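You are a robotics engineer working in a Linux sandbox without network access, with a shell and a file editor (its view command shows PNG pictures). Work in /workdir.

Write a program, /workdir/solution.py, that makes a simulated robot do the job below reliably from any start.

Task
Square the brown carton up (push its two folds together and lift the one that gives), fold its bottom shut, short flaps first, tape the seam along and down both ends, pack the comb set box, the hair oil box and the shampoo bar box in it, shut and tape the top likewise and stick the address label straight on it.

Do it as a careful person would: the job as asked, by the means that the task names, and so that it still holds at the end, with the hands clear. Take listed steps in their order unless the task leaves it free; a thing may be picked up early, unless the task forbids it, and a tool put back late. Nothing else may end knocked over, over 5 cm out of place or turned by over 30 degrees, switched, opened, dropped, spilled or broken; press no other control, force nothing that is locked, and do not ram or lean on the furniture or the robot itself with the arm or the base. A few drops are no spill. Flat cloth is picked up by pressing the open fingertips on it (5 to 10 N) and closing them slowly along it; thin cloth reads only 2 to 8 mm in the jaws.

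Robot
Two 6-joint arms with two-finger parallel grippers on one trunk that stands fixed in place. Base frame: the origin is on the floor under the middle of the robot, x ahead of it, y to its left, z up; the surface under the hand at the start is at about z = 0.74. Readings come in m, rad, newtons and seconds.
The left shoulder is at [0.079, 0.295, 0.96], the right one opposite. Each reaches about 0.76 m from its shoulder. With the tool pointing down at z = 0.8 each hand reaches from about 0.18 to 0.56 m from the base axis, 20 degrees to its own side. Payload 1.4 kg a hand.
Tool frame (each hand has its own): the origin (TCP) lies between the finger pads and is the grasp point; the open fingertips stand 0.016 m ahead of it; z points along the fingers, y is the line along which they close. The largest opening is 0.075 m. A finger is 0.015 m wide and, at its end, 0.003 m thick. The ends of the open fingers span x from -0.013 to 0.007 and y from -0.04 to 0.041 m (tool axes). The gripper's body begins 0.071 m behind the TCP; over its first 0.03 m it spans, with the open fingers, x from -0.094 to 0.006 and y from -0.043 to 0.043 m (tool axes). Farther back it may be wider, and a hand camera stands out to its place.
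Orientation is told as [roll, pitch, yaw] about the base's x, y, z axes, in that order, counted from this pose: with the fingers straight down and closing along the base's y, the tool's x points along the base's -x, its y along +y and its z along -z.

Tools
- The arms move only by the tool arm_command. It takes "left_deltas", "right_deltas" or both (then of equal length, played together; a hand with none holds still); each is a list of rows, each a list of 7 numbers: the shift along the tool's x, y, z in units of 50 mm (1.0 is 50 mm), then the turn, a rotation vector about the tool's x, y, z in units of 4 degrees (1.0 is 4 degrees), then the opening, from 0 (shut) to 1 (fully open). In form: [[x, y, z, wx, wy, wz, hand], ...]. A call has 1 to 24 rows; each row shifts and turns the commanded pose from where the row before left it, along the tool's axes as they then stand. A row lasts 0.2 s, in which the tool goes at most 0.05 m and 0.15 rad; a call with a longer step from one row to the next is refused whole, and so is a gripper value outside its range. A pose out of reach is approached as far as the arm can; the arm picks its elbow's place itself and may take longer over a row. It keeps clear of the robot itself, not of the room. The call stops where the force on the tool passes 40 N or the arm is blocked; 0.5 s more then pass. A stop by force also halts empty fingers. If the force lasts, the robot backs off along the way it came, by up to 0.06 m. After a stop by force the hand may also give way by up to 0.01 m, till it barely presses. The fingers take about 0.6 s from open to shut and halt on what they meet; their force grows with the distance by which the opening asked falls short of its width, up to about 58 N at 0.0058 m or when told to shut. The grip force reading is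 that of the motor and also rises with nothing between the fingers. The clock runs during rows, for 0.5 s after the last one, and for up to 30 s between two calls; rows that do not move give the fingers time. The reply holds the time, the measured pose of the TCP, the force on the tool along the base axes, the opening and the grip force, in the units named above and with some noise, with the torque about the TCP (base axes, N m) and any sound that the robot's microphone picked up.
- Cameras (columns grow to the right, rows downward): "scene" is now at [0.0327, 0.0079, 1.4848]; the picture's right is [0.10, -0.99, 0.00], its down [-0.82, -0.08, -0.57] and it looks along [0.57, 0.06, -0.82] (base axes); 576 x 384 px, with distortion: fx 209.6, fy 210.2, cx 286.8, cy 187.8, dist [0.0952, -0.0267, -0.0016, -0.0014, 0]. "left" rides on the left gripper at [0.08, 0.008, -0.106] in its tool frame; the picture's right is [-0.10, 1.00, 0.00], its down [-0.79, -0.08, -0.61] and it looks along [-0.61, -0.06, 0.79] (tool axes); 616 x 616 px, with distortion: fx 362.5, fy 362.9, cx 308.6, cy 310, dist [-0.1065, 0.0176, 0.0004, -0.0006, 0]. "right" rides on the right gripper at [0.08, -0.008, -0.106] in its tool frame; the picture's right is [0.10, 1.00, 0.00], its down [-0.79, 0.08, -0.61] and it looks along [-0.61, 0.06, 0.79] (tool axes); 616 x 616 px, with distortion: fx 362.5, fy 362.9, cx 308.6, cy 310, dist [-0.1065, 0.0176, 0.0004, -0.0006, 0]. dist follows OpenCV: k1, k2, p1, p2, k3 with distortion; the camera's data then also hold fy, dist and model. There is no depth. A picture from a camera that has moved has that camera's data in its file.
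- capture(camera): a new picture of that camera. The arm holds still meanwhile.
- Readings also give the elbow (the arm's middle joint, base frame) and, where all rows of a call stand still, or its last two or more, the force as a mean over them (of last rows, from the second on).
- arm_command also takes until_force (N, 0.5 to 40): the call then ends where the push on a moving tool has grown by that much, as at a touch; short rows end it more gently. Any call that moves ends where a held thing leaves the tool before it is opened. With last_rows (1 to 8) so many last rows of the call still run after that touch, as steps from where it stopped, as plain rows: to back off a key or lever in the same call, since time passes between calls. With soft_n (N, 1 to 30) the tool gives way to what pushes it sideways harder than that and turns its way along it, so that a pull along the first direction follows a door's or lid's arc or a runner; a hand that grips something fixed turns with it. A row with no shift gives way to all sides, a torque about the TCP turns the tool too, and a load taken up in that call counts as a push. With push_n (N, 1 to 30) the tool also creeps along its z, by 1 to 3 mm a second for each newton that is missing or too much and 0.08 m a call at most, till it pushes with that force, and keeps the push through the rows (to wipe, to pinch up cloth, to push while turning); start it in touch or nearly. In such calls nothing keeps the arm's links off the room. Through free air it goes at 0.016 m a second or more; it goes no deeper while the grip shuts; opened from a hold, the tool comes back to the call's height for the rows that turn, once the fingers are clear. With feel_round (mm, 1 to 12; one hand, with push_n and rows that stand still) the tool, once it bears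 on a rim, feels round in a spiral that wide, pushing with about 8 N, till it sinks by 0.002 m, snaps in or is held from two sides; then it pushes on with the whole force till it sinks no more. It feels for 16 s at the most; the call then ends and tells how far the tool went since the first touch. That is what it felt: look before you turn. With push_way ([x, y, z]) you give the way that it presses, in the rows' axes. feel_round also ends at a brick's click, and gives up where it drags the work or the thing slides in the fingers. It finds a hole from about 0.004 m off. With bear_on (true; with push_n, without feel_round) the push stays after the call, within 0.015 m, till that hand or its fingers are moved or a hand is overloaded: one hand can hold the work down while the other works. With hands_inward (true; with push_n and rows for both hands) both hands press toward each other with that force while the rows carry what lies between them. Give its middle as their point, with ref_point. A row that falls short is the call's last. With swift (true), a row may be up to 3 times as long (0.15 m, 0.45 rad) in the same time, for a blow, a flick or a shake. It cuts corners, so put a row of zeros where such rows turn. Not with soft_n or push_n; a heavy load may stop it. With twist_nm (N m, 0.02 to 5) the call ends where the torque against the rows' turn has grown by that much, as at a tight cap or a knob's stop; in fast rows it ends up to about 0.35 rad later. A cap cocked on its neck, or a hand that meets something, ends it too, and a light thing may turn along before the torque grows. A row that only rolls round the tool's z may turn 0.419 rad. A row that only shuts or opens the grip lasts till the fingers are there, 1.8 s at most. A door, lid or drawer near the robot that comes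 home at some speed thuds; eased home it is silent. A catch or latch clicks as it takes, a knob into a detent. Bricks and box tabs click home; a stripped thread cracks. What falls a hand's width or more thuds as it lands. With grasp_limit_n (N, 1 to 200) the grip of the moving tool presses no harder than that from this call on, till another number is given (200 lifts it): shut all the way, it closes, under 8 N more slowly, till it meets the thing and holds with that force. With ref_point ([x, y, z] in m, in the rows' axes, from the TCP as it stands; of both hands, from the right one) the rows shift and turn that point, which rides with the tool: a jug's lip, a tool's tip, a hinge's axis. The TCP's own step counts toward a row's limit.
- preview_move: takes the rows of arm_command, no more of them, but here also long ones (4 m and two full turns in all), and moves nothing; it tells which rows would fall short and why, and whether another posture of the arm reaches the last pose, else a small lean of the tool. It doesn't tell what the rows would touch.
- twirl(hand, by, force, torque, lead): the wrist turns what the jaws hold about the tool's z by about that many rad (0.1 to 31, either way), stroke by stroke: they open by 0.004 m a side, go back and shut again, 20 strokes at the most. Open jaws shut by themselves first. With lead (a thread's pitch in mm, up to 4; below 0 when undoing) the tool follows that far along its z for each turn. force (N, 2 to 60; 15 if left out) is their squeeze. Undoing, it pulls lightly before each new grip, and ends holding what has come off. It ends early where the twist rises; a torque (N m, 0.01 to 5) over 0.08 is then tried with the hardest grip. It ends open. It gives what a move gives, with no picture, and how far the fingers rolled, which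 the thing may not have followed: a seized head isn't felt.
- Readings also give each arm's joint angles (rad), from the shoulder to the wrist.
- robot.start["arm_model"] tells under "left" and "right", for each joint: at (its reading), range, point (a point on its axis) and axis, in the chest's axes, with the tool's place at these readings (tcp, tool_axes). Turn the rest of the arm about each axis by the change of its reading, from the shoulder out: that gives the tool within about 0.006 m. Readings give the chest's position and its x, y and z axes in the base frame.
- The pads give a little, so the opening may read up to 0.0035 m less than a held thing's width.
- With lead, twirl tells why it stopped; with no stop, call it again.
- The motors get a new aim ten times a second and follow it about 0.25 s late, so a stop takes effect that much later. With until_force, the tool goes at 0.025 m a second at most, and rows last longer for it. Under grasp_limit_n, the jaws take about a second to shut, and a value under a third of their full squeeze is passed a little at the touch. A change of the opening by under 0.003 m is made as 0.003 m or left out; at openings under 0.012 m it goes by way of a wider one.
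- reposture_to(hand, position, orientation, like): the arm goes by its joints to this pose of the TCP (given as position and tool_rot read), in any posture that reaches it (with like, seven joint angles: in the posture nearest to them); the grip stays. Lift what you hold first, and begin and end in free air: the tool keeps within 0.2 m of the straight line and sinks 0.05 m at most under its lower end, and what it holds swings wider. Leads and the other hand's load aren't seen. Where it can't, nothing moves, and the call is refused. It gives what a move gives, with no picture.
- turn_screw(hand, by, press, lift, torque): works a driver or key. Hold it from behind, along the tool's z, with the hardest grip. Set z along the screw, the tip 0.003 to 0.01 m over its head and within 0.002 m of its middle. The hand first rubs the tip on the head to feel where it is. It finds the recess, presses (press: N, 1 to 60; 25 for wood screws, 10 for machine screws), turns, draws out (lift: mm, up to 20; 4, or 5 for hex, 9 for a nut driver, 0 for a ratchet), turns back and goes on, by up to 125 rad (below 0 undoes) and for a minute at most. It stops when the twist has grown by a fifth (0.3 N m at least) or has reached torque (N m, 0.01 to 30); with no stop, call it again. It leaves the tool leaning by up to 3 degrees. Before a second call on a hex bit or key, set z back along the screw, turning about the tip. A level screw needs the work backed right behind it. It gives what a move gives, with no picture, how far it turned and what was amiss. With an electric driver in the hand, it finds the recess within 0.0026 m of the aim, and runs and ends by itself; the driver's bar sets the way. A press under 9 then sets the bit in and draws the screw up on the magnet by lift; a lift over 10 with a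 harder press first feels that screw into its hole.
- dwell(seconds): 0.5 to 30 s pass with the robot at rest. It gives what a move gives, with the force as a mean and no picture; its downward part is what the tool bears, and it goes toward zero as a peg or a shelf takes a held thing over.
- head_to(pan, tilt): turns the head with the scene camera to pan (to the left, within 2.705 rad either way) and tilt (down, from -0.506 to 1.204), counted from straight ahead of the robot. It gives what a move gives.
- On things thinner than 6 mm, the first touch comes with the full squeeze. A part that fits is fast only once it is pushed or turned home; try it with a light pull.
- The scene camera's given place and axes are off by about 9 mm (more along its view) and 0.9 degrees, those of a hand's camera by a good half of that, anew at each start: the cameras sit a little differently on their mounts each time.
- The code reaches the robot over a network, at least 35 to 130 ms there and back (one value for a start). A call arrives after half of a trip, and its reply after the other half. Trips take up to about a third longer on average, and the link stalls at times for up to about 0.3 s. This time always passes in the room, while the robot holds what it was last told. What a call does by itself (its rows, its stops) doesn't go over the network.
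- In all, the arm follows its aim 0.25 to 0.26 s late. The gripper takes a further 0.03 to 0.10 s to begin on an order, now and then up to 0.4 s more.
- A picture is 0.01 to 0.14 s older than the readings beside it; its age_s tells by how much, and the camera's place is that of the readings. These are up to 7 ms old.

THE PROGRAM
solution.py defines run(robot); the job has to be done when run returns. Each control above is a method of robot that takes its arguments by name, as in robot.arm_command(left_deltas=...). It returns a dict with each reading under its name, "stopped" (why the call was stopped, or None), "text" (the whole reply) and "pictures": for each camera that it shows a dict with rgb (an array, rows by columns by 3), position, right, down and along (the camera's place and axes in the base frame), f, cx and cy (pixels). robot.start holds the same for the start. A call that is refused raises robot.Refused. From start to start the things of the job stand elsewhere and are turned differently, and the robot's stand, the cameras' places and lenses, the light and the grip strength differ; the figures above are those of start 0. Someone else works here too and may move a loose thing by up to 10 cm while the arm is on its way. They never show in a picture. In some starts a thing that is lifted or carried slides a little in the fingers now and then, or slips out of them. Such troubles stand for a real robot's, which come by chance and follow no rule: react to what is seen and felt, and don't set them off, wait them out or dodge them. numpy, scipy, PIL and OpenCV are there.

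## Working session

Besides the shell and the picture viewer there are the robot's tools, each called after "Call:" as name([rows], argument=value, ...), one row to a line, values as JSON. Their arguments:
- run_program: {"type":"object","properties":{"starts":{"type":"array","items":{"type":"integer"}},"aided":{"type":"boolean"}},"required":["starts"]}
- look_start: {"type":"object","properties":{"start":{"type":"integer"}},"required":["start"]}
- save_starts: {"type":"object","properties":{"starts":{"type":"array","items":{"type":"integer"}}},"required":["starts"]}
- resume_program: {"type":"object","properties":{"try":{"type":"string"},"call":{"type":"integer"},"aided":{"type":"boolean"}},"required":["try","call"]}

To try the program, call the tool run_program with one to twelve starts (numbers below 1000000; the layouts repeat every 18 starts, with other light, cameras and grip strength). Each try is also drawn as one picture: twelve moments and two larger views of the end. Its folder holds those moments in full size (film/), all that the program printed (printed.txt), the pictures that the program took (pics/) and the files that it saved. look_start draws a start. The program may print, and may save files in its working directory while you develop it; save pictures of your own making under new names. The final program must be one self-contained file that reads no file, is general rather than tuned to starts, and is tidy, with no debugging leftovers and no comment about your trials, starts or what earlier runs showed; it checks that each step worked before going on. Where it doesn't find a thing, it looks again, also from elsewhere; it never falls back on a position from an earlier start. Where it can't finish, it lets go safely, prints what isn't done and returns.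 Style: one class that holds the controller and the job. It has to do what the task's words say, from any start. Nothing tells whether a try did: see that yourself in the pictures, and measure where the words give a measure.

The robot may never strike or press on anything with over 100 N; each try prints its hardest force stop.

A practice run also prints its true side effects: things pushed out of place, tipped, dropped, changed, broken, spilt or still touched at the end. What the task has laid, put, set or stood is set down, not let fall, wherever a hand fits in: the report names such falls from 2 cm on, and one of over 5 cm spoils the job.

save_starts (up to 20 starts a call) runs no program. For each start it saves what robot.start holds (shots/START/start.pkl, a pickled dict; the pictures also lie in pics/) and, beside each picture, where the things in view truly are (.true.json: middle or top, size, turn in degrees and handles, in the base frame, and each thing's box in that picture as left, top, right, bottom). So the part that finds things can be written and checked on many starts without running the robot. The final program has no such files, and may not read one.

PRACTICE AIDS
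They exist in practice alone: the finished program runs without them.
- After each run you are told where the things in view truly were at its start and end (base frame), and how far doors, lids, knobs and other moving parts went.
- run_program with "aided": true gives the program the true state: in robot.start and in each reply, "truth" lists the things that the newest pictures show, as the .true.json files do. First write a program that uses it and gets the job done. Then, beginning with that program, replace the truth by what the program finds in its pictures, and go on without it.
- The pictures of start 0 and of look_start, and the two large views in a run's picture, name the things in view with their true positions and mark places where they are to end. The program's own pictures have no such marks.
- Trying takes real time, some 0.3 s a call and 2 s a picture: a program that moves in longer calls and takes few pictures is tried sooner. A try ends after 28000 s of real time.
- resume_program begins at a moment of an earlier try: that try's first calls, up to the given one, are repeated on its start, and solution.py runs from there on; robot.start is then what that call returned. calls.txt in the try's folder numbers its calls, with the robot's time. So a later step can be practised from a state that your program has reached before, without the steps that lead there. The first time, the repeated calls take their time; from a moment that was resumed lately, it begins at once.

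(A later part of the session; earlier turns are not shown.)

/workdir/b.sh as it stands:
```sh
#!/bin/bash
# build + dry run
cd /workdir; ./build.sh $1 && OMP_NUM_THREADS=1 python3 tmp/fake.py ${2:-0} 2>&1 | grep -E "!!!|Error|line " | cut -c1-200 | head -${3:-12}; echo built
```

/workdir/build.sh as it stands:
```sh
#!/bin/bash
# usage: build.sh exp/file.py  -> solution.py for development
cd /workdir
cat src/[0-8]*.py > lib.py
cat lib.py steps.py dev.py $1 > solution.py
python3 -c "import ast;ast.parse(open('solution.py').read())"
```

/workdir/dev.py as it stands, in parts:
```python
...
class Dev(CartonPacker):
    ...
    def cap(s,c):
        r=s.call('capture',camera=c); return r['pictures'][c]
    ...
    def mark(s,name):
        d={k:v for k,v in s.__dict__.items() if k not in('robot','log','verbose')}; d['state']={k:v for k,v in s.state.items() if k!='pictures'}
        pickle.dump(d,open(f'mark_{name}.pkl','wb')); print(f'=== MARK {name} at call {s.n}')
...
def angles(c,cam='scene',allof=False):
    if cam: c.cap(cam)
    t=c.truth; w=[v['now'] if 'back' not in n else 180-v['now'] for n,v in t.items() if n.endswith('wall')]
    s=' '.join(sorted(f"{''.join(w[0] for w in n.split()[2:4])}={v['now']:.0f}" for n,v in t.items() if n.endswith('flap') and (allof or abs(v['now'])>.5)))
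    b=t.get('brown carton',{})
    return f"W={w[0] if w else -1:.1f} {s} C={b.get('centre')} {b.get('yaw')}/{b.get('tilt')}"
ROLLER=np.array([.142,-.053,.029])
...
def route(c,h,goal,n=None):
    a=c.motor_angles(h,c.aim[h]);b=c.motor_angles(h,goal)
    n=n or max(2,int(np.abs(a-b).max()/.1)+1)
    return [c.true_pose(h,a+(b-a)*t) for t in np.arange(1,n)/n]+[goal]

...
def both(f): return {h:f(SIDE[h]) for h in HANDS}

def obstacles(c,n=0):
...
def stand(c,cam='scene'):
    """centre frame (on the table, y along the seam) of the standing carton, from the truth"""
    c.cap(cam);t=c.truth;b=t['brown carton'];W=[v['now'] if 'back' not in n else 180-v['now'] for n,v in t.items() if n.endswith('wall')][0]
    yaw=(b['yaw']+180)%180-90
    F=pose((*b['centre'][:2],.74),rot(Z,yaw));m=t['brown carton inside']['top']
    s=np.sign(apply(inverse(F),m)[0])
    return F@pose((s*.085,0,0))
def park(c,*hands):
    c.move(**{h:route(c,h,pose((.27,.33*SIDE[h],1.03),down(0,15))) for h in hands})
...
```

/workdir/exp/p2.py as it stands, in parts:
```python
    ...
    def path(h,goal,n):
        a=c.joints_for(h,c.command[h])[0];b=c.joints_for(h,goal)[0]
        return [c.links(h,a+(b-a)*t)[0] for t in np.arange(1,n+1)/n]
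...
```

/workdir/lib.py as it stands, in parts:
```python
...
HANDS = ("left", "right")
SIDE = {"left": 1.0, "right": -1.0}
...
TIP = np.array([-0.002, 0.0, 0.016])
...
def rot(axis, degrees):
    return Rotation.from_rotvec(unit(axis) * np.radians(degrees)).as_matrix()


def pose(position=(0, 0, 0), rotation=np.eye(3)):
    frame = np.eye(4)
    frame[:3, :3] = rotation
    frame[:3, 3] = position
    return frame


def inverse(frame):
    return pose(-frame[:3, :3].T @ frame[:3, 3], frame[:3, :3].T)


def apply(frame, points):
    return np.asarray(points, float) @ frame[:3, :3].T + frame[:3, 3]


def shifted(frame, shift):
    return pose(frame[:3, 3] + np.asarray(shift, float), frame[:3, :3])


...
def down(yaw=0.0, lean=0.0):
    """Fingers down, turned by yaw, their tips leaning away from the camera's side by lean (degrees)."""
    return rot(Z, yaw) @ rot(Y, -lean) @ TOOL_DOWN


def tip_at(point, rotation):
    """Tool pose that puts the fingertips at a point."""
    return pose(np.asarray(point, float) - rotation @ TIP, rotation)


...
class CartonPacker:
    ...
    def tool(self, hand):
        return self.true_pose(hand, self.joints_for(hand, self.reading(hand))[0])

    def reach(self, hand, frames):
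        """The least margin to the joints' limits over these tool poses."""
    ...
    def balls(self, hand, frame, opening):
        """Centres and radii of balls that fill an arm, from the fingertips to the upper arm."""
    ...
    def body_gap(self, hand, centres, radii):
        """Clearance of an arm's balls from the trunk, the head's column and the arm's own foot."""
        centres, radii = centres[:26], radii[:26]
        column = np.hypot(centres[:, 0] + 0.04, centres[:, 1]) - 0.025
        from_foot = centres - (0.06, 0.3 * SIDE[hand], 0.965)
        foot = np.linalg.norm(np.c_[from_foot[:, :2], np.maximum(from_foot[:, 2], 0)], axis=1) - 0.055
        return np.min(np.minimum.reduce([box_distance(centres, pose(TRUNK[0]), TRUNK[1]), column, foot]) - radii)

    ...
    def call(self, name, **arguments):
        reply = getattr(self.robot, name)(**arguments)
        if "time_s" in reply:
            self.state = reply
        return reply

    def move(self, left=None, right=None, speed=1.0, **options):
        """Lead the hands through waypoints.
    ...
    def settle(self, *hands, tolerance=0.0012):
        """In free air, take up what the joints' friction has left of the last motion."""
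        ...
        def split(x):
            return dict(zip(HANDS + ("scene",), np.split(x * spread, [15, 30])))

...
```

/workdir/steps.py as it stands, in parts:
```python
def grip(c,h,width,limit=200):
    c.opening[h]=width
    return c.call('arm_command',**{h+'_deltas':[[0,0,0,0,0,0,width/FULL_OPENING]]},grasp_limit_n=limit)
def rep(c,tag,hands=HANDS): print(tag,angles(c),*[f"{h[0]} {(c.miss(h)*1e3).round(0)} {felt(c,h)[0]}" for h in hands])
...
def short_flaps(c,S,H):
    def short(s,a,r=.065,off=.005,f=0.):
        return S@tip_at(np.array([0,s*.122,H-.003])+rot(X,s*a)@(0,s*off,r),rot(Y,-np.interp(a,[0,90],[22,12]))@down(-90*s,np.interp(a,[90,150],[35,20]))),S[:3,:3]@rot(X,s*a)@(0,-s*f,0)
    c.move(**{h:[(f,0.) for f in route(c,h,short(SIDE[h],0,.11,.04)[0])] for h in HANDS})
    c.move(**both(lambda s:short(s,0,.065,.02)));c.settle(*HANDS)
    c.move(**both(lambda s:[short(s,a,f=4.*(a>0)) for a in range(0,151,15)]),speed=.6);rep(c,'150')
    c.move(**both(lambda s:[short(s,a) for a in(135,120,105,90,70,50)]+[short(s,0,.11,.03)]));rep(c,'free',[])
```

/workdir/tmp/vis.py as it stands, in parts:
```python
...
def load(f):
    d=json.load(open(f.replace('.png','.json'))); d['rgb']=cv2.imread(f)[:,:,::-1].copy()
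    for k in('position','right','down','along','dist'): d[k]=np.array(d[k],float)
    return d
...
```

View /workdir/runs/041_start0/film.png

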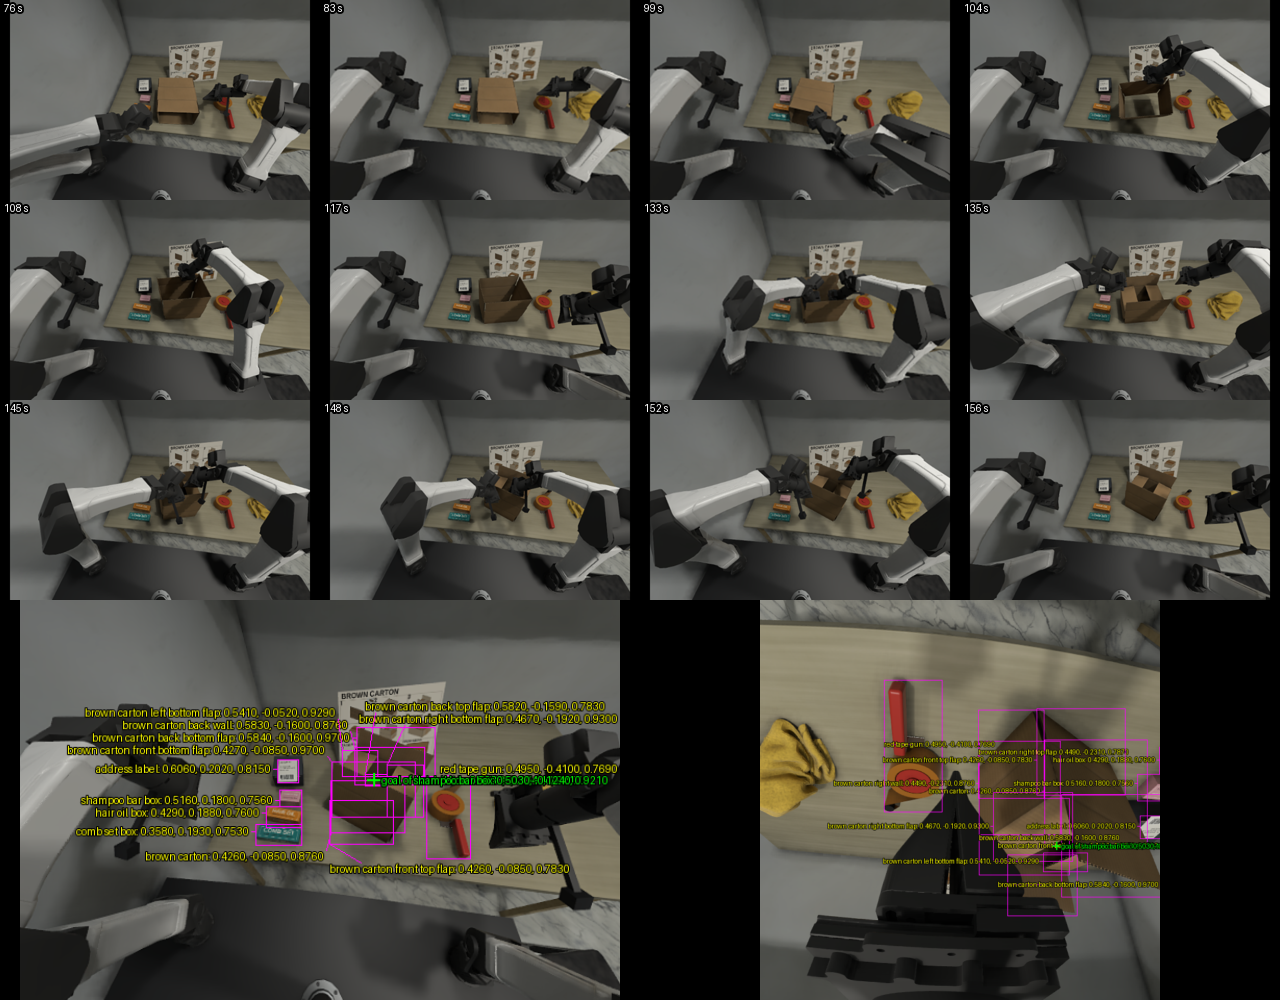

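```bash
cd /workdir; cat > tmp/r2.py <<'E'
import sys,pickle; sys.path.insert(0,'/workdir')
from lib import *
class R: start=pickle.load(open('/workdir/shots/0/start.pkl','rb'))
c=CartonPacker(R)
def sc(h,F,w=.0): return min(c.reach(h,[F]),5*(c.body_gap(h,*c.balls(h,F,w))-.01))
def hand(S,H,s,a,cam,ob,y):
    # s=+1 near flap
    return S@pose((-s*.0865,0,H),rot(Y,s*a))@pose((0,y,.064),rot(X,ob)@down(90*cam,0))
for H in(.1865,.1035):
 for cx in(.42,.47):
  S=pose((cx,-.09,.74),rot(Z,10))
  for s in(1,-1):
   for h in HANDS:
    o=[]
    for cam in(1,-1):
     for ob in range(-75,76,15):
      for y in(-.09,0,.09):
        L=[a for a in range(-20,100,5) if sc(h,hand(S,H,s,a,cam,ob,y))>.05]
        if L and L[0]<=10 and L[-1]>=40: o.append((cam,ob,y,L[0],L[-1]))
    print(H,cx,'near' if s>0 else 'far',h,sorted(o,key=lambda x:abs(x[1]))[:7])
E
python3 tmp/r2.py
```

```text
0.1865 0.42 near left [(-1, -45, 0, -20, 50), (-1, -45, 0.09, -20, 55), (-1, -60, -0.09, -20, 95), (-1, -60, 0, -20, 95), (-1, -60, 0.09, -20, 80), (-1, -75, -0.09, -20, 95), (-1, -75, 0, -20, 95)]
0.1865 0.42 near right [(-1, 60, 0.09, -20, 45), (1, 75, 0.09, -20, 60)]
0.1865 0.42 far left [(-1, -30, 0.09, 5, 90), (-1, -45, 0, 5, 95), (-1, -45, 0.09, -10, 85), (-1, -60, -0.09, 5, 95), (-1, -60, 0, -15, 90), (-1, -60, 0.09, -20, 85), (-1, -75, -0.09, -20, 95)]
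0.1865 0.42 far right [(1, 0, -0.09, 10, 85), (-1, 0, -0.09, 10, 80), (-1, 0, 0, 10, 85), (1, 15, -0.09, 10, 80), (1, 15, 0, 10, 85), (-1, -15, -0.09, 10, 80), (-1, 15, -0.09, 10, 80)]
0.1865 0.47 near left [(-1, -45, 0.09, -20, 40), (-1, -60, -0.09, -20, 40), (-1, -60, 0, -20, 95), (-1, -60, 0.09, -20, 80), (-1, -75, -0.09, -20, 95), (-1, -75, 0, -20, 95), (-1, -75, 0.09, -20, 95)]
0.1865 0.47 near right [(1, 75, 0.09, -20, 45)]
0.1865 0.47 far left [(-1, -45, 0.09, 0, 90), (-1, -60, 0, 0, 95), (-1, -60, 0.09, -10, 85), (-1, -75, -0.09, 0, 95), (-1, -75, 0, -20, 95), (-1, -75, 0.09, -20, 90)]
0.1865 0.47 far right [(-1, 30, 0, 10, 90), (-1, 45, 0, 10, 90), (-1, 45, 0.09, 10, 90), (1, 60, 0, 10, 90), (1, 60, 0.09, 10, 90), (-1, 60, 0, 10, 95), (-1, 60, 0.09, 5, 95)]
0.1035 0.42 near left [(-1, -30, 0.09, -20, 45), (-1, -45, 0, -20, 60), (-1, -45, 0.09, -20, 65), (-1, -60, -0.09, -20, 95), (-1, -60, 0, -20, 95), (-1, -60, 0.09, -20, 80), (-1, -75, -0.09, -20, 95)]
0.1035 0.42 near right [(-1, 45, 0.09, -20, 40), (1, 60, 0.09, -20, 45), (-1, 60, 0, -20, 40), (-1, 60, 0.09, -20, 55), (1, 75, 0.09, -20, 70), (-1, 75, 0, -20, 40)]
0.1035 0.42 far left [(-1, -15, 0.09, 5, 80), (-1, -30, 0, 10, 90), (-1, -30, 0.09, -5, 80), (-1, -45, 0, -5, 85), (-1, -45, 0.09, -20, 75), (-1, -60, -0.09, -5, 95), (-1, -60, 0, -20, 80)]
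0.1035 0.42 far right [(1, 0, -0.09, 5, 75), (1, 0, 0, 5, 80), (-1, 0, -0.09, 0, 70), (-1, 0, 0, 5, 75), (-1, 0, 0.09, 5, 80), (1, -15, -0.09, 5, 80), (1, -15, 0, 10, 85)]
0.1035 0.47 near left [(-1, -45, 0, -20, 40), (-1, -45, 0.09, -20, 50), (-1, -60, -0.09, -20, 60), (-1, -60, 0, -20, 95), (-1, -60, 0.09, -20, 80), (-1, -75, -0.09, -20, 95), (-1, -75, 0, -20, 95)]
0.1035 0.47 near right [(-1, 60, 0.09, -20, 45), (1, 75, 0.09, -20, 55)]
0.1035 0.47 far left [(-1, -30, 0.09, 5, 85), (-1, -45, 0, 5, 90), (-1, -45, 0.09, -5, 80), (-1, -60, -0.09, 10, 95), (-1, -60, 0, -10, 90), (-1, -60, 0.09, -20, 75), (-1, -75, -0.09, -5, 95)]
0.1035 0.47 far right [(1, 0, -0.09, 10, 75), (-1, 0, -0.09, 10, 75), (-1, 0, 0, 10, 75), (1, -15, -0.09, 10, 80), (1, 15, -0.09, 10, 75), (1, 15, 0, 10, 80), (-1, -15, -0.09, 10, 75)]
```

```bash
cd /workdir; cat >> steps.py <<'E'
def long_flaps(c,S,H):
    A=S[:3,:3]
    def push(s,a,r=.07,off=.005,f=0.,y=.05):
        return S@tip_at(np.array([-s*.0865,s*y,H])+rot(Y,s*a)@(-s*off,0,r),rot(X,-s*35)@down(0,25)),A@rot(Y,s*a)@(s*f,0,0)
    def pinch(a,back=0.):
        return S@pose((.0865,0,H),rot(Y,-a))@pose((0,-.04,.066+back),rot(X,20)@down(90,0))
    c.move(right=[(f,.06) for f in route(c,'right',shifted(pinch(32),(0,0,.06)))],left=None)
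    c.move(left=[(f,0.) for f in route(c,'left',push(1,0,.11,.04)[0])])
    c.move(right=[shifted(pinch(20),(.008,0,.02)),pinch(10)],left=push(1,0,.07,.025),speed=.6);c.settle(*HANDS)
    c.move(right=.012);grip(c,'right',0.,30);c.move(right=-4*Z);rep(c,'pinched')
    for L in((0,15),(30,45),(60,75),(90,)):
        P=[push(1,a,f=4.5*(a>0)) for a in L]
        c.move(left=P,right=[-4*Z-A[:,0]*(p[1]@A[:,0]) for p in P],speed=.5);rep(c,L[-1])
    c.move(left=-7*Z)
    c.move(right=[(pinch(a),-3*Z) for a in(25,45,65)],speed=.5);rep(c,'far')
    c.move(right=(pinch(45),0*Z));grip(c,'right',.03)
    c.move(right=[pinch(45,.045),(shifted(pinch(40,.045),(0,0,.03)),0.),push(-1,30,.105,.03)[0],push(-1,35,.07,.015)[0]]);rep(c,'regrip')
    c.move(right=[push(-1,a,f=3.5) for a in(45,60,75,90)],speed=.5);rep(c,'90')
    c.move(right=-7*Z);rep(c,'press')
    c.move(**both(lambda s:[push(s,a) for a in(80,60,45)]+[push(s,30,.11,.03)]));rep(c,'free',[])
E
cat > exp/f3.py <<'E'
RESUME='041_start0 short'
def experiment(c):
    c.verbose=False;obstacles(c)
    S=pose((.441,-.085,.74),rot(Z,12));H=.1865
    long_flaps(c,S,H)
    park(c,*HANDS);print(angles(c,allof=True));c.mark('long')
E
./b.sh exp/f3.py
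```

```text
built
```

Call:
resume_program(try="041_start0", call=96, aided=true)

```text
start 0: the program ran to its end; ended at 180 s after 34 calls; force stops 0; side effects: post carton back bottom is still touched; post carton back top is still touched; post carton right top is still touched; picture: runs/042_start0/film.png
truly, at the start (base frame, m): brown carton middle [0.486, -0.035, 0.742], turned -89.0 degrees; comb set box middle [0.358, 0.193, 0.753], turned -91.0 degrees; brown carton inside top [0.441, -0.036, 0.828], turned -89.0 degrees; hair oil box middle [0.429, 0.188, 0.76], turned -95.0 degrees; shampoo bar box middle [0.516, 0.18, 0.756], turned -90.0 degrees; address label middle [0.606, 0.202, 0.815], turned -81.0 degrees; brown carton left bottom flap middle [0.395, -0.002, 0.749], turned to 0.0 degrees (shut 90.0, open 0.0); brown carton front bottom flap middle [0.392, -0.037, 0.742], turned to 0.0 degrees (shut 90.0, open 0.0); brown carton back bottom flap middle [0.396, -0.207, 0.752], turned to 0.0 degrees (shut 90.0, open 0.0); brown carton left wall middle [0.485, 0.0, 0.749], turned to 2.0 degrees (shut 90.0, open 0.0); brown carton back wall middle [0.489, -0.205, 0.752], turned to 178.0 degrees (shut 90.0, open 0.0); label feeder middle [0.632, 0.206, 0.777], turned -81.0 degrees; brown carton left top flap middle [0.575, 0.002, 0.749], turned to 0.0 degrees (shut 90.0, open 0.0); brown carton front top flap middle [0.58, -0.033, 0.742], turned to 0.0 degrees (shut 90.0, open 0.0); brown carton back top flap middle [0.583, -0.203, 0.752], turned to 0.0 degrees (shut 90.0, open 0.0)
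truly, at the end (base frame, m): brown carton middle [0.275, -0.154, 0.945], turned 180.0 degrees; comb set box middle [0.358, 0.193, 0.753], turned -91.0 degrees; brown carton inside top [0.3, -0.242, 0.978], turned 180.0 degrees; hair oil box middle [0.429, 0.188, 0.76], turned -95.0 degrees; shampoo bar box middle [0.516, 0.18, 0.756], turned -90.0 degrees; address label middle [0.606, 0.202, 0.815], turned -81.0 degrees; brown carton back bottom flap middle [0.327, -0.329, 1.016], turned to 2.4 degrees (shut 90.0, open 0.0); brown carton right bottom flap middle [0.243, -0.242, 1.034], turned to 80.8 degrees (shut 90.0, open 0.0); brown carton back wall middle [0.269, -0.327, 0.942], turned to 90.6 degrees (shut 90.0, open 0.0); brown carton left bottom flap middle [0.367, -0.242, 0.936], turned to 82.3 degrees (shut 90.0, open 0.0); brown carton front bottom flap middle [0.331, -0.168, 1.018], turned to 14.3 degrees (shut 90.0, open 0.0); brown carton right wall middle [0.176, -0.24, 1.018], turned to 89.4 degrees (shut 90.0, open 0.0); brown carton left wall middle [0.368, -0.241, 0.868], turned to 89.4 degrees (shut 90.0, open 0.0); brown carton back top flap middle [0.211, -0.322, 0.868], turned to 2.3 degrees (shut 90.0, open 0.0); brown carton right top flap middle [0.127, -0.237, 0.943], turned to 10.5 degrees (shut 90.0, open 0.0); brown carton left top flap middle [0.312, -0.238, 0.798], turned to 1.2 degrees (shut 90.0, open 0.0)
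truly, parts that move: brown carton left bottom flap turns from 90 (shut) to 0 (open) degrees: 0 at the start, 0 to 157.4 on the way, 82.3 at the end; brown carton front bottom flap turns from 90 (shut) to 0 (open) degrees: 0 at the start, -1.5 to 41.4 on the way, 14.3 at the end; brown carton back bottom flap turns from 90 (shut) to 0 (open) degrees: 0 at the start, -31.8 to 43.8 on the way, 2.4 at the end; brown carton left wall turns from 90 (shut) to 0 (open) degrees: 2 at the start, 2 to 111.8 on the way, 89.4 at the end; brown carton back wall turns from 90 (shut) to 0 (open) degrees: 178 at the start, 68.2 to 178 on the way, 90.6 at the end; brown carton left top flap turns from 90 (shut) to 0 (open) degrees: 0 at the start, 0 to 5.3 on the way, 1.2 at the end; brown carton front top flap turns from 90 (shut) to 0 (open) degrees: 0 at the start, -63.4 to 1.4 on the way, -23.2 at the end; brown carton back top flap turns from 90 (shut) to 0 (open) degrees: 0 at the start, -1.2 to 7.7 on the way, 2.3 at the end
pinched W=90.5 bb=10 bt=1 fb=-1 ft=1 lb=83 rb=82 C=[0.349, -0.104, 0.876] -78.0/90 l [-0. -0. -2.] [-0.4  1.2  1.4] r [-0. -0. -1.] [ 0.1  0.  -4.1]
15 W=90.6 bb=12 bt=3 fb=12 ft=1 lb=83 rb=82 C=[0.358, -0.097, 0.876] -80.0/90 l [ 4.  6. -2.] [ 3.9 -0.7 -1.4] r [ 4.  1. -2.] [-2.4 -0.  -3.8]
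45 W=89.7 bb=13 bt=3 fb=19 ft=-1 lb=83 lt=1 rb=82 C=[0.367, -0.093, 0.876] -82.0/90 l [-13.  -1.  -3.] [ 4.9  0.  -3. ] r [11. -2. -3.] [-3.   0.  -3.6]
75 W=89.7 bb=15 bt=7 fb=21 ft=-7 lb=83 lt=1 rb=82 C=[0.383, -0.091, 0.876] -83.0/90 l [-18.  -7.  16.] [  7.   -4.1 -10.3] r [25. -4. -4.] [-4.1 -0.  -2.5]
90 W=89.7 bb=17 bt=8 fb=23 ft=-6 lb=84 lt=1 rb=83 C=[0.392, -0.094, 0.876] -83.0/90 l [-13. -16.  29.] [  5.3  -3.2 -10.4] r [33. -7. -4.] [-4.5  0.3 -2.1]
far W=92.1 bb=44 bt=1 fb=41 ft=-63 lb=89 rb=89 rt=-2 C=[0.419, -0.086, 0.855] -89.0/63 l [-23.  -9.  -4.] [ 2.7  1.1 -6.6] r [16. -3. 44.] [ 6.7  4.4 -7.7]
regrip W=90.7 bb=-28 fb=16 ft=-23 lb=83 lt=4 rb=84 rt=-1 C=[0.38, 0.004, 0.905] -149.0/89 l [-27.  49. -55.] [ 1.5 -5.1 -4.5] r [ 16. -30.  31.] [ 0.9  8.4 -4.4]
90 W=90.3 bb=-32 fb=16 ft=-23 lb=83 lt=3 rb=82 rt=-1 C=[0.38, 0.003, 0.908] -146.0/89 l [-29.  48. -55.] [ 1.7 -4.9 -4.6] r [ 64. -20.  83.] [  0.7   8.7 -16.4]
press W=90.3 bb=-32 fb=16 ft=-23 lb=83 lt=3 rb=82 rt=-1 C=[0.38, 0.003, 0.908] -146.0/89 l [-29.  48. -55.] [ 1.8 -4.9 -4.6] r [ 64. -21.  78.] [  1.4   8.6 -19.3]
free W=90.4 bb=-18 fb=14 ft=-23 lb=82 lt=1 rb=82 rt=-1 C=[0.359, -0.001, 0.97] -141.0/102
W=89.4 bb=2 bt=2 fb=14 lb=82 lt=1 rb=81 rt=10 C=[0.275, -0.154, 0.945] 180.0/91
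=== MARK long at call 130
```

```bash
cd /workdir
python3 - <<'E'
s=open('/workdir/steps.py').read()
s=s.replace("for a in range(0,151,15)]),speed=.6);rep(c,'150')","for a in [*range(0,151,15),156]]),speed=.6);c.call('dwell',seconds=8);rep(c,'150')")
s=s.replace("np.interp(a,[90,150],[35,20])","np.interp(a,[90,156],[35,16])")
open('/workdir/steps.py','w').write(s)
E
cat > exp/f3.py <<'E'
RESUME='041_start0 up'
def experiment(c):
    c.verbose=False;obstacles(c)
    S=pose((.437,-.085,.74),rot(Z,11));H=.1865
    short_flaps(c,S,H);c.mark('short')
    if type(c.robot).__name__!='Fake': S=stand(c)
    long_flaps(c,S,H)
    park(c,*HANDS);print(angles(c,allof=True));c.mark('long')
E
./b.sh exp/f3.py
```

```text
built
```

Call:
resume_program(try="041_start0", call=85, aided=true)

```text
start 0: the program ran to its end; ended at 188 s after 47 calls; force stops 0; side effects: none; picture: runs/043_start0/film.png
truly, at the start (base frame, m): brown carton middle [0.486, -0.035, 0.742], turned -89.0 degrees; comb set box middle [0.358, 0.193, 0.753], turned -91.0 degrees; brown carton inside top [0.441, -0.036, 0.828], turned -89.0 degrees; hair oil box middle [0.429, 0.188, 0.76], turned -95.0 degrees; shampoo bar box middle [0.516, 0.18, 0.756], turned -90.0 degrees; address label middle [0.606, 0.202, 0.815], turned -81.0 degrees; brown carton left bottom flap middle [0.395, -0.002, 0.749], turned to 0.0 degrees (shut 90.0, open 0.0); brown carton front bottom flap middle [0.392, -0.037, 0.742], turned to 0.0 degrees (shut 90.0, open 0.0); brown carton back bottom flap middle [0.396, -0.207, 0.752], turned to 0.0 degrees (shut 90.0, open 0.0); brown carton left wall middle [0.485, 0.0, 0.749], turned to 2.0 degrees (shut 90.0, open 0.0); brown carton back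 wall middle [0.489, -0.205, 0.752], turned to 178.0 degrees (shut 90.0, open 0.0); label feeder middle [0.632, 0.206, 0.777], turned -81.0 degrees; brown carton left top flap middle [0.575, 0.002, 0.749], turned to 0.0 degrees (shut 90.0, open 0.0); brown carton front top flap middle [0.58, -0.033, 0.742], turned to 0.0 degrees (shut 90.0, open 0.0); brown carton back top flap middle [0.583, -0.203, 0.752], turned to 0.0 degrees (shut 90.0, open 0.0)
truly, at the end (base frame, m): brown carton middle [0.391, -0.062, 0.872], turned -112.0 degrees; comb set box middle [0.358, 0.193, 0.753], turned -91.0 degrees; brown carton inside top [0.47, -0.094, 0.919], turned -112.0 degrees; hair oil box middle [0.429, 0.188, 0.76], turned -95.0 degrees; shampoo bar box middle [0.516, 0.18, 0.756], turned -90.0 degrees; address label middle [0.606, 0.202, 0.815], turned -81.0 degrees; brown carton right wall middle [0.426, -0.207, 0.874], turned to 89.9 degrees (shut 90.0, open 0.0); brown carton right bottom flap middle [0.441, -0.167, 0.914], turned to 99.4 degrees (shut 90.0, open 0.0); brown carton front bottom flap middle [0.404, -0.067, 0.964], turned to 21.6 degrees (shut 90.0, open 0.0); brown carton right top flap middle [0.428, -0.209, 0.785], turned to -1.0 degrees (shut 90.0, open 0.0); brown carton back bottom flap middle [0.536, -0.12, 0.967], turned to 19.8 degrees (shut 90.0, open 0.0); red tape gun middle [0.495, -0.41, 0.769], turned -3.0 degrees; brown carton back wall middle [0.552, -0.126, 0.876], turned to 90.1 degrees (shut 90.0, open 0.0); brown carton front top flap middle [0.379, -0.057, 0.781], turned to -20.3 degrees (shut 90.0, open 0.0); brown carton left bottom flap middle [0.5, -0.02, 0.915], turned to 97.7 degrees (shut 90.0, open 0.0); brown carton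 left wall middle [0.517, 0.019, 0.874], turned to 89.9 degrees (shut 90.0, open 0.0)
truly, parts that move: brown carton left bottom flap turns from 90 (shut) to 0 (open) degrees: 0 at the start, 0 to 161.3 on the way, 97.7 at the end; brown carton front bottom flap turns from 90 (shut) to 0 (open) degrees: 0 at the start, -1.4 to 46.1 on the way, 21.6 at the end; brown carton back bottom flap turns from 90 (shut) to 0 (open) degrees: 0 at the start, -9.2 to 45 on the way, 19.8 at the end; brown carton left wall turns from 90 (shut) to 0 (open) degrees: 2 at the start, 2 to 111.8 on the way, 89.9 at the end; brown carton back wall turns from 90 (shut) to 0 (open) degrees: 178 at the start, 68.2 to 178 on the way, 90.1 at the end; brown carton left top flap turns from 90 (shut) to 0 (open) degrees: 0 at the start, 0 to 3.4 on the way, 1.5 at the end; brown carton front top flap turns from 90 (shut) to 0 (open) degrees: 0 at the start, -45.9 to 1.3 on the way, -20.3 at the end; brown carton back top flap turns from 90 (shut) to 0 (open) degrees: 0 at the start, -1.2 to 5.5 on the way, 1.5 at the end
150 W=91.8 bb=-2 fb=-1 ft=-1 lb=161 lt=1 rb=164 C=[0.357, -0.103, 0.876] -78.0/90 l [-3.  3.  1.] [-0.1  3.2 -2.7] r [-4. -7. -6.] [ 1.2 -2.4 -2.5]
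free W=91.8 bb=-2 fb=-1 ft=-1 lb=98 lt=1 rb=100 C=[0.357, -0.103, 0.876] -78.0/90
=== MARK short at call 97
pinched W=90.7 bb=10 bt=1 fb=-1 ft=1 lb=98 rb=100 C=[0.348, -0.104, 0.876] -78.0/90 l [-0.  1. -3.] [-0.3  1.   1.1] r [-1.  0. -3.] [-0.2 -0.2 -3.6]
15 W=92.1 bb=11 bt=1 fb=14 ft=1 lb=98 rb=100 C=[0.354, -0.101, 0.876] -80.0/90 l [ 4.  3. -3.] [ 3.3  0.5 -0.6] r [ 1.  1. -4.] [-2.7 -0.4 -3.5]
45 W=92.1 bb=13 bt=3 fb=23 ft=-1 lb=98 lt=1 rb=100 C=[0.361, -0.098, 0.876] -81.0/90 l [-17.  -1.  -8.] [ 5.5  0.7 -2.8] r [ 7.  1. -4.] [-3.1 -0.5 -3.2]
75 W=92.2 bb=14 bt=4 fb=30 ft=-5 lb=98 lt=1 rb=100 C=[0.374, -0.098, 0.876] -82.0/90 l [-28.  -9.   3.] [ 7.  -1.6 -8.1] r [17. -0. -5.] [-3.5 -0.6 -2.5]
90 W=92.2 bb=15 bt=5 fb=33 ft=-8 lb=98 lt=1 rb=100 C=[0.38, -0.099, 0.876] -82.0/90 l [-26. -14.  16.] [  7.5  -3.8 -11.3] r [23. -1. -5.] [-2.9 -0.3 -2.4]
far W=92.2 bb=41 bt=1 fb=46 ft=-46 lb=98 lt=1 rb=100 C=[0.394, -0.099, 0.865] -87.0/72 l [-28. -15.   1.] [ 4.   1.2 -7.4] r [ 19. -10.  42.] [ 6.   5.3 -6.7]
regrip W=91.5 bb=22 fb=22 ft=-20 lb=98 lt=2 rb=99 rt=-1 C=[0.384, -0.059, 0.872] -113.0/89 l [-27.  22. -41.] [ 1.1 -0.6 -2.6] r [-1.  3.  6.] [ 0.5 -0.4 -0.1]
90 W=90.5 bb=41 fb=22 ft=-20 lb=98 lt=2 rb=99 rt=-1 C=[0.403, -0.066, 0.883] -113.0/93 l [-27.  22. -42.] [ 1.  -0.6 -2.6] r [ 5.  7. 16.] [-0.3 -1.2 -4. ]
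press W=90.3 bb=45 fb=22 ft=-20 lb=98 lt=2 rb=99 rt=-1 C=[0.408, -0.069, 0.884] -112.0/93 l [-27.  22. -42.] [ 1.1 -0.7 -2.6] r [ 4.  5. 10.] [-0.7 -1.6 -5.6]
free W=89.9 bb=20 bt=2 fb=22 ft=-20 lb=98 rb=99 rt=-1 C=[0.391, -0.062, 0.872] -112.0/89
W=89.9 bb=20 fb=22 ft=-20 lb=98 rb=99 rt=-1 C=[0.391, -0.062, 0.872] -112.0/89
=== MARK long at call 132
```

```bash
cd /workdir; python3 - <<'E'
s=open('/workdir/steps.py').read()
s=s[:s.index('def long_flaps')]+'''def long_flaps(c,S,H):
    def pinch(s,a,back=0.):
        R=rot(X,-68)@down(-90,0) if s>0 else rot(X,50)@down(90,0)
        return S@pose((-s*.0865,0,H),rot(Y,s*a))@pose((0,s*.10,.066),R)@pose((0,0,-back))
    a0={1:0,-1:8}
    c.move(**{h:[(f,.05) for f in route(c,h,pinch(SIDE[h],a0[SIDE[h]],.06))] for h in HANDS});c.settle(*HANDS)
    c.move(**both(lambda s:pinch(s,a0[s])),speed=.6);c.settle(*HANDS)
    c.move(left=.015,right=.015);grip(c,'left',0.,30);grip(c,'right',0.,30);c.move(left=-1.5*Z,right=-1.5*Z);rep(c,'pinched')
    c.move(left=[pinch(1,a) for a in(15,30,45)],speed=.6);rep(c,'45')
    c.move(left=[pinch(1,a) for a in(60,78)],speed=.6);c.call('dwell',seconds=5);rep(c,'78')
    c.move(left=[pinch(1,a) for a in(60,42)])
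    c.move(right=[pinch(-1,a) for a in(15,30,45,60,78)],speed=.6);c.call('dwell',seconds=5);rep(c,'far')
    c.move(right=[pinch(-1,a) for a in(60,42)])
    c.move(left=0*Z,right=0*Z);c.move(left=.035,right=.035);c.move(left=.035)
    c.move(**both(lambda s:pinch(s,42,.06)));rep(c,'free',[])
'''
open('/workdir/steps.py','w').write(s)
E
cat > exp/f3.py <<'E'
RESUME='043_start0 short'
def experiment(c):
    c.verbose=False;obstacles(c)
    S=pose((.442,-.085,.74),rot(Z,12));H=.1865
    long_flaps(c,S,H)
    park(c,*HANDS);print(angles(c,allof=True));c.mark('long')
E
./b.sh exp/f3.py
```

```text
!!! UNREACHABLE right row 11 of 12 -1.235 [ 0.5427 -0.2128  1.03  ] [-0.03  1.03  0.24  2.01  0.7  -1.94]
!!! UNREACHABLE right row 0 of 3 -0.905 [ 0.5413 -0.1975  1.0173] [ 0.    1.05  0.24  1.96  0.69 -1.89]
!!! UNREACHABLE right row 0 of 1 -0.313 [ 0.5384 -0.1667  0.9919] [ 0.07  1.08  0.24  1.85  0.69 -1.79]
!!! UNREACHABLE right row 0 of 1 -0.313 [ 0.5384 -0.1667  0.9919] [ 0.07  1.08  0.24  1.85  0.69 -1.79]
!!! UNREACHABLE right row 0 of 19 -0.092 [ 0.5346 -0.1676  0.9911] [ 0.06  0.91  0.58  1.63  0.68 -1.8 ]
built
```

```bash
cd /workdir; python3 - <<'E'
s=open('/workdir/steps.py').read()
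s=s[:s.index('def long_flaps')]+'''def long_flap(c,S,H,s):
    h='left'
    def pinch(a,back=0.):
        return S@pose((-s*.0865,0,H),rot(Y,s*a))@pose((0,.106,.064),rot(X,-76)@down(-90,0))@pose((0,0,-back))
    c.move(left=[(f,.05) for f in route(c,h,pinch(0,.05))]);c.settle(h)
    c.move(left=pinch(0),speed=.6);c.settle(h)
    c.move(left=.015);grip(c,h,0.,30);c.move(left=-3.5*Z);rep(c,'pinched',[h])
    c.move(left=[pinch(a) for a in(15,30,45)],speed=.6);rep(c,'45',[h])
    c.move(left=[pinch(a) for a in(60,80)],speed=.6);c.call('dwell',seconds=5);rep(c,'80',[h])
    c.move(left=[pinch(60),(pinch(46),0*Z)]);grip(c,h,.03)
    c.move(left=pinch(46,.06));rep(c,'free',[])
'''
open('/workdir/steps.py','w').write(s)
E
cat > exp/f3.py <<'E'
RESUME='043_start0 short'
def experiment(c):
    c.verbose=False;obstacles(c)
    S=pose((.442,-.085,.74),rot(Z,12));H=.1865
    park(c,'right')
    for s in(-1,1):
        long_flap(c,S,H,s)
        if type(c.robot).__name__!='Fake': S=stand(c)
    park(c,'left');print(angles(c,allof=True));c.mark('long')
E
./b.sh exp/f3.py
```

```text
built
```

Call:
resume_program(try="043_start0", call=97, aided=true)

```text
start 0: the program crashed; ended at 200 s after 43 calls; force stops 0; side effects: none; picture: runs/044_start0/film.png
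truly, at the start (base frame, m): brown carton middle [0.486, -0.035, 0.742], turned -89.0 degrees; comb set box middle [0.358, 0.193, 0.753], turned -91.0 degrees; brown carton inside top [0.441, -0.036, 0.828], turned -89.0 degrees; hair oil box middle [0.429, 0.188, 0.76], turned -95.0 degrees; shampoo bar box middle [0.516, 0.18, 0.756], turned -90.0 degrees; address label middle [0.606, 0.202, 0.815], turned -81.0 degrees; brown carton left bottom flap middle [0.395, -0.002, 0.749], turned to 0.0 degrees (shut 90.0, open 0.0); brown carton front bottom flap middle [0.392, -0.037, 0.742], turned to 0.0 degrees (shut 90.0, open 0.0); brown carton back bottom flap middle [0.396, -0.207, 0.752], turned to 0.0 degrees (shut 90.0, open 0.0); brown carton left wall middle [0.485, 0.0, 0.749], turned to 2.0 degrees (shut 90.0, open 0.0); brown carton back wall middle [0.489, -0.205, 0.752], turned to 178.0 degrees (shut 90.0, open 0.0); label feeder middle [0.632, 0.206, 0.777], turned -81.0 degrees; brown carton left top flap middle [0.575, 0.002, 0.749], turned to 0.0 degrees (shut 90.0, open 0.0); brown carton front top flap middle [0.58, -0.033, 0.742], turned to 0.0 degrees (shut 90.0, open 0.0); brown carton back top flap middle [0.583, -0.203, 0.752], turned to 0.0 degrees (shut 90.0, open 0.0)
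truly, at the end (base frame, m): brown carton middle [0.355, -0.099, 0.876], turned -78.0 degrees; comb set box middle [0.358, 0.193, 0.753], turned -91.0 degrees; hair oil box middle [0.429, 0.188, 0.76], turned -95.0 degrees; shampoo bar box middle [0.516, 0.18, 0.756], turned -90.0 degrees; address label middle [0.606, 0.202, 0.815], turned -81.0 degrees; brown carton left bottom flap middle [0.423, -0.004, 0.917], turned to 97.8 degrees (shut 90.0, open 0.0); brown carton left wall middle [0.415, 0.038, 0.876], turned to 89.7 degrees (shut 90.0, open 0.0); brown carton front bottom flap middle [0.384, -0.093, 0.958], turned to 44.5 degrees (shut 90.0, open 0.0); brown carton back bottom flap middle [0.494, -0.07, 0.957], turned to 46.3 degrees (shut 90.0, open 0.0); brown carton left top flap middle [0.415, 0.037, 0.787], turned to 1.1 degrees (shut 90.0, open 0.0); brown carton back wall middle [0.525, -0.064, 0.876], turned to 90.3 degrees (shut 90.0, open 0.0); brown carton right bottom flap middle [0.456, -0.159, 0.916], turned to 99.6 degrees (shut 90.0, open 0.0); brown carton front top flap middle [0.355, -0.099, 0.783], turned to 0.8 degrees (shut 90.0, open 0.0); brown carton back top flap middle [0.524, -0.064, 0.783], turned to 1.5 degrees (shut 90.0, open 0.0); brown carton right wall middle [0.465, -0.2, 0.876], turned to 89.7 degrees (shut 90.0, open 0.0); brown carton right top flap middle [0.465, -0.201, 0.787], turned to 0.0 degrees (shut 90.0, open 0.0)
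truly, parts that move: brown carton left bottom flap turns from 90 (shut) to 0 (open) degrees: 0 at the start, 0 to 161.3 on the way, 97.8 at the end; brown carton front bottom flap turns from 90 (shut) to 0 (open) degrees: 0 at the start, -1.4 to 78.2 on the way, 44.5 at the end; brown carton back bottom flap turns from 90 (shut) to 0 (open) degrees: 0 at the start, -1.5 to 81.3 on the way, 46.3 at the end; brown carton left wall turns from 90 (shut) to 0 (open) degrees: 2 at the start, 2 to 95.2 on the way, 89.7 at the end; brown carton back wall turns from 90 (shut) to 0 (open) degrees: 178 at the start, 84.8 to 178 on the way, 90.3 at the end; brown carton left top flap turns from 90 (shut) to 0 (open) degrees: 0 at the start, 0 to 1.1 on the way, 1.1 at the end; brown carton front top flap turns from 90 (shut) to 0 (open) degrees: 0 at the start, -0.6 to 1.3 on the way, 0.8 at the end; brown carton back top flap turns from 90 (shut) to 0 (open) degrees: 0 at the start, -0.9 to 2.9 on the way, 1.5 at the end
pinched W=90.2 bb=1 bt=1 fb=-1 lb=98 lt=1 rb=100 C=[0.355, -0.1, 0.876] -78.0/90 l [ 1. -1. -1.] [ 0.1 -0.3 -3.5]
45 W=90.6 bb=45 fb=-1 ft=1 lb=98 lt=1 rb=100 C=[0.352, -0.101, 0.876] -78.0/90 l [-3.  0. -0.] [ 1.7 -1.7 -3.6]
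80 W=90.4 bb=81 bt=2 fb=-1 lb=98 lt=1 rb=100 C=[0.354, -0.1, 0.876] -78.0/90 l [-2. -0. -1.] [ 0.5 -0.2 -3.3]
free W=89.9 bb=46 bt=1 fb=-1 lb=98 lt=1 rb=100 C=[0.354, -0.1, 0.876] -78.0/90
pinched W=89.5 bb=46 bt=1 fb=-1 lb=98 lt=1 rb=100 C=[0.352, -0.1, 0.876] -77.0/90 l [-0. -1. -1.] [-0.5  1.1 -2.7]
45 W=90.7 bb=46 bt=3 fb=41 lb=98 lt=1 rb=100 C=[0.355, -0.101, 0.876] -78.0/90 l [ 1. -2.  3.] [-0.5  2.3 -2.8]
80 W=91.2 bb=46 bt=2 fb=78 lb=98 lt=1 rb=100 C=[0.354, -0.101, 0.876] -79.0/90 l [ 1. -1.  3.] [ 0.1  1.2 -5.2]
free W=89.7 bb=46 bt=2 fb=44 ft=1 lb=98 lt=1 rb=100 C=[0.355, -0.099, 0.876] -78.0/90
Traceback (most recent call last):
  File "solution.py", line 540, in run
    try: experiment(c)
         ~~~~~~~~~~^^^
  File "solution.py", line 603, in experiment
    if type(c.robot).__name__!='Fake': S=stand(c)
                                         ~~~~~^^^
  File "solution.py", line 589, in stand
    F=pose((*b['centre'][:2],.74),rot(Z,yaw));m=t['brown carton inside']['top']
                                                ~^^^^^^^^^^^^^^^^^^^^^^^
KeyError: 'brown carton inside'
```

```bash
cd /workdir
python3 - <<'E'
s=open('/workdir/dev.py').read()
a=s.index("    F=pose((*b['centre'][:2],.74),rot(Z,yaw));m=");b=s.index("def park")
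s=s[:a]+"""    F=pose((*b['centre'][:2],.74),rot(Z,yaw));m=[v for n,v in t.items() if n.split()[2:3] in(['left'],['right'],['back'])][0]['centre']
    return F@pose((np.sign(apply(inverse(F),m)[0])*.0865,0,0))
def fake(c): return type(c.robot).__name__=='Fake'
"""+s[b:]
open('/workdir/dev.py','w').write(s)
E
cat >> steps.py <<'E'
COM=np.array([.03,-.005,.027])
def take_gun(c,G,g):
    h='right';T=G@g
    c.move(right=[(f,.055) for f in route(c,h,shifted(T,(0,0,.09)))]);c.move(right=shifted(T,(0,0,.045)));c.settle(h)
    c.move(right=T,speed=.5);c.settle(h);c.move(right=.03);grip(c,h,0.,200)
    c.load[h]=(4.2,apply(inverse(g),COM));c.working_point[h]=apply(inverse(g),ROLLER)
    c.move(right=shifted(T,(0,0,.025)),speed=.4)
def lay_gun(c,G,g):
    h='right';T=G@g
    c.move(right=shifted(T,(0,0,.025)),speed=.7);c.settle(h,tolerance=.003);c.move(right=shifted(T,(0,0,.002)),speed=.3)
    c.load[h]=(0.,TIP);c.working_point[h]=TIP;c.move(right=T,speed=.3);grip(c,h,.05);c.move(right=shifted(T,(0,0,.09)))
def gun_truth(c):
    c.cap('scene');t=c.truth.get('red tape gun')
    if t is None: c.cap('right');t=c.truth.get('red tape gun')
    print('gun',t['centre'],t['yaw'],t['tilt']);return pose((*t['centre'][:2],.74),rot(Z,t['yaw']))
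def seam_pose(S,y,z,al,x=0.):
    R=np.column_stack([-Z,-Y,np.cross(Y,-Z)])@rot(Z,98-al)
    return S@pose(np.array([x,y,z])-R@ROLLER,R)
E
cat > exp/f3.py <<'E'
RESUME='043_start0 short'
def experiment(c):
    c.verbose=False;obstacles(c)
    S=pose((.442,-.085,.74),rot(Z,12));H=.1865
    park(c,'right')
    for s in(-1,1): long_flap(c,S,H,s)
    park(c,'left');c.mark('long')
    for k in('roll','head','handle'): del c.obstacles[k]
    G=pose((.495,-.41,.74),rot(Z,-3));g=pose((-.06,-.018,.022),down(0,5));G2=pose((.47,-.42,.74),rot(Z,66))
    take_gun(c,G,g);lay_gun(c,G2,g)
    if not fake(c): G2=gun_truth(c)
    g=pose((-.06,-.018,.022),down(180,-5))
    take_gun(c,G2,g);c.move(right=shifted(c.aim['right'],(0,0,.1)))
    if not fake(c): gun_truth(c)
    print(c.tool('right')@inverse(g))
    c.g=g;c.mark('gun')
    c.move(right=route(c,'right',seam_pose(S,-.18,H-.03,88)@g));c.cap('scene');c.cap('right');c.mark('ready')
E
./b.sh exp/f3.py
```

```text
built
```

Call:
resume_program(try="043_start0", call=97, aided=true)

```text
start 0: the program ran to its end; ended at 252 s after 81 calls; force stops 0; side effects: post gun is still touched; picture: runs/045_start0/film.png
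truly, at the start (base frame, m): brown carton middle [0.486, -0.035, 0.742], turned -89.0 degrees; comb set box middle [0.358, 0.193, 0.753], turned -91.0 degrees; brown carton inside top [0.441, -0.036, 0.828], turned -89.0 degrees; hair oil box middle [0.429, 0.188, 0.76], turned -95.0 degrees; shampoo bar box middle [0.516, 0.18, 0.756], turned -90.0 degrees; address label middle [0.606, 0.202, 0.815], turned -81.0 degrees; brown carton left bottom flap middle [0.395, -0.002, 0.749], turned to 0.0 degrees (shut 90.0, open 0.0); brown carton front bottom flap middle [0.392, -0.037, 0.742], turned to 0.0 degrees (shut 90.0, open 0.0); brown carton back bottom flap middle [0.396, -0.207, 0.752], turned to 0.0 degrees (shut 90.0, open 0.0); brown carton left wall middle [0.485, 0.0, 0.749], turned to 2.0 degrees (shut 90.0, open 0.0); brown carton back wall middle [0.489, -0.205, 0.752], turned to 178.0 degrees (shut 90.0, open 0.0); label feeder middle [0.632, 0.206, 0.777], turned -81.0 degrees; brown carton left top flap middle [0.575, 0.002, 0.749], turned to 0.0 degrees (shut 90.0, open 0.0); brown carton front top flap middle [0.58, -0.033, 0.742], turned to 0.0 degrees (shut 90.0, open 0.0); brown carton back top flap middle [0.583, -0.203, 0.752], turned to 0.0 degrees (shut 90.0, open 0.0)
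truly, at the end (base frame, m): brown carton middle [0.351, -0.075, 0.876], turned -79.0 degrees; comb set box middle [0.358, 0.193, 0.753], turned -91.0 degrees; brown carton inside top [0.436, -0.058, 0.921], turned -79.0 degrees; hair oil box middle [0.429, 0.188, 0.76], turned -95.0 degrees; shampoo bar box middle [0.516, 0.18, 0.756], turned -90.0 degrees; address label middle [0.606, 0.202, 0.815], turned -81.0 degrees; red tape gun middle [0.48, -0.287, 1.049], turned -68.0 degrees; brown carton right bottom flap middle [0.453, -0.139, 0.916], turned to 99.5 degrees (shut 90.0, open 0.0); brown carton right wall middle [0.46, -0.181, 0.876], turned to 87.8 degrees (shut 90.0, open 0.0); brown carton back bottom flap middle [0.492, -0.054, 0.957], turned to 46.3 degrees (shut 90.0, open 0.0); brown carton front bottom flap middle [0.38, -0.069, 0.958], turned to 44.3 degrees (shut 90.0, open 0.0); brown carton back wall middle [0.522, -0.048, 0.876], turned to 92.2 degrees (shut 90.0, open 0.0); brown carton right top flap middle [0.46, -0.181, 0.787], turned to 0.0 degrees (shut 90.0, open 0.0); brown carton left bottom flap middle [0.42, 0.016, 0.917], turned to 97.8 degrees (shut 90.0, open 0.0); brown carton left wall middle [0.413, 0.059, 0.876], turned to 87.8 degrees (shut 90.0, open 0.0); brown carton back top flap middle [0.521, -0.048, 0.783], turned to 1.4 degrees (shut 90.0, open 0.0)
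truly, parts that move: brown carton left bottom flap turns from 90 (shut) to 0 (open) degrees: 0 at the start, 0 to 98 on the way, 97.8 at the end; brown carton front bottom flap turns from 90 (shut) to 0 (open) degrees: 0 at the start, -1.4 to 78 on the way, 44.3 at the end; brown carton back bottom flap turns from 90 (shut) to 0 (open) degrees: 0 at the start, -1.5 to 81.3 on the way, 46.3 at the end; brown carton left wall turns from 90 (shut) to 0 (open) degrees: 2 at the start, 2 to 91.8 on the way, 87.8 at the end; brown carton back wall turns from 90 (shut) to 0 (open) degrees: 178 at the start, 88.2 to 178 on the way, 92.2 at the end; brown carton left top flap turns from 90 (shut) to 0 (open) degrees: 0 at the start, 0 to 1.1 on the way, 1.1 at the end; brown carton front top flap turns from 90 (shut) to 0 (open) degrees: 0 at the start, -0.6 to 0.7 on the way, 0.7 at the end; brown carton back top flap turns from 90 (shut) to 0 (open) degrees: 0 at the start, 0 to 3.1 on the way, 1.4 at the end
pinched W=90.2 bb=1 bt=1 fb=-1 lb=98 lt=1 rb=100 C=[0.355, -0.101, 0.876] -78.0/90 l [ 0. -0. -1.] [-0.   0.  -3.8]
45 W=90.9 bb=45 bt=1 fb=-1 ft=1 lb=98 lt=1 rb=100 C=[0.353, -0.101, 0.876] -78.0/90 l [-3.  1.  0.] [ 2.4 -2.6 -4. ]
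80 W=90.2 bb=81 bt=2 fb=-1 lb=98 lt=1 rb=100 C=[0.355, -0.1, 0.876] -78.0/90 l [-2. -0. -1.] [ 1.  -0.7 -3.2]
free W=89.8 bb=46 bt=2 fb=-1 lb=98 lt=1 rb=100 C=[0.355, -0.1, 0.876] -78.0/90
pinched W=89.7 bb=46 bt=2 fb=-1 lb=98 lt=1 rb=100 C=[0.355, -0.1, 0.876] -78.0/90 l [ 1. -0. -1.] [-0.7  1.9 -2.7]
45 W=90.6 bb=46 bt=3 fb=42 lb=98 lt=1 rb=100 C=[0.358, -0.1, 0.876] -78.0/90 l [ 1. -1.  2.] [ 0.   1.3 -2.6]
80 W=90.6 bb=46 bt=3 fb=78 lb=98 lt=1 rb=100 C=[0.359, -0.101, 0.877] -78.0/90 l [ 1. -1.  3.] [ 0.1  1.2 -5.6]
free W=89.5 bb=46 bt=2 fb=44 ft=1 lb=98 lt=1 rb=100 C=[0.358, -0.099, 0.876] -78.0/90
=== MARK long at call 142
gun [0.468, -0.418, 0.769] 66.0 0
gun [0.466, -0.415, 0.895] 66.0 0
[[ 0.405  -0.9143  0.0063  0.4673]
 [ 0.9143  0.405  -0.0031 -0.4165]
 [ 0.0003  0.007   1.      0.8644]
 [ 0.      0.      0.      1.    ]]
=== MARK gun at call 174
=== MARK ready at call 178
```

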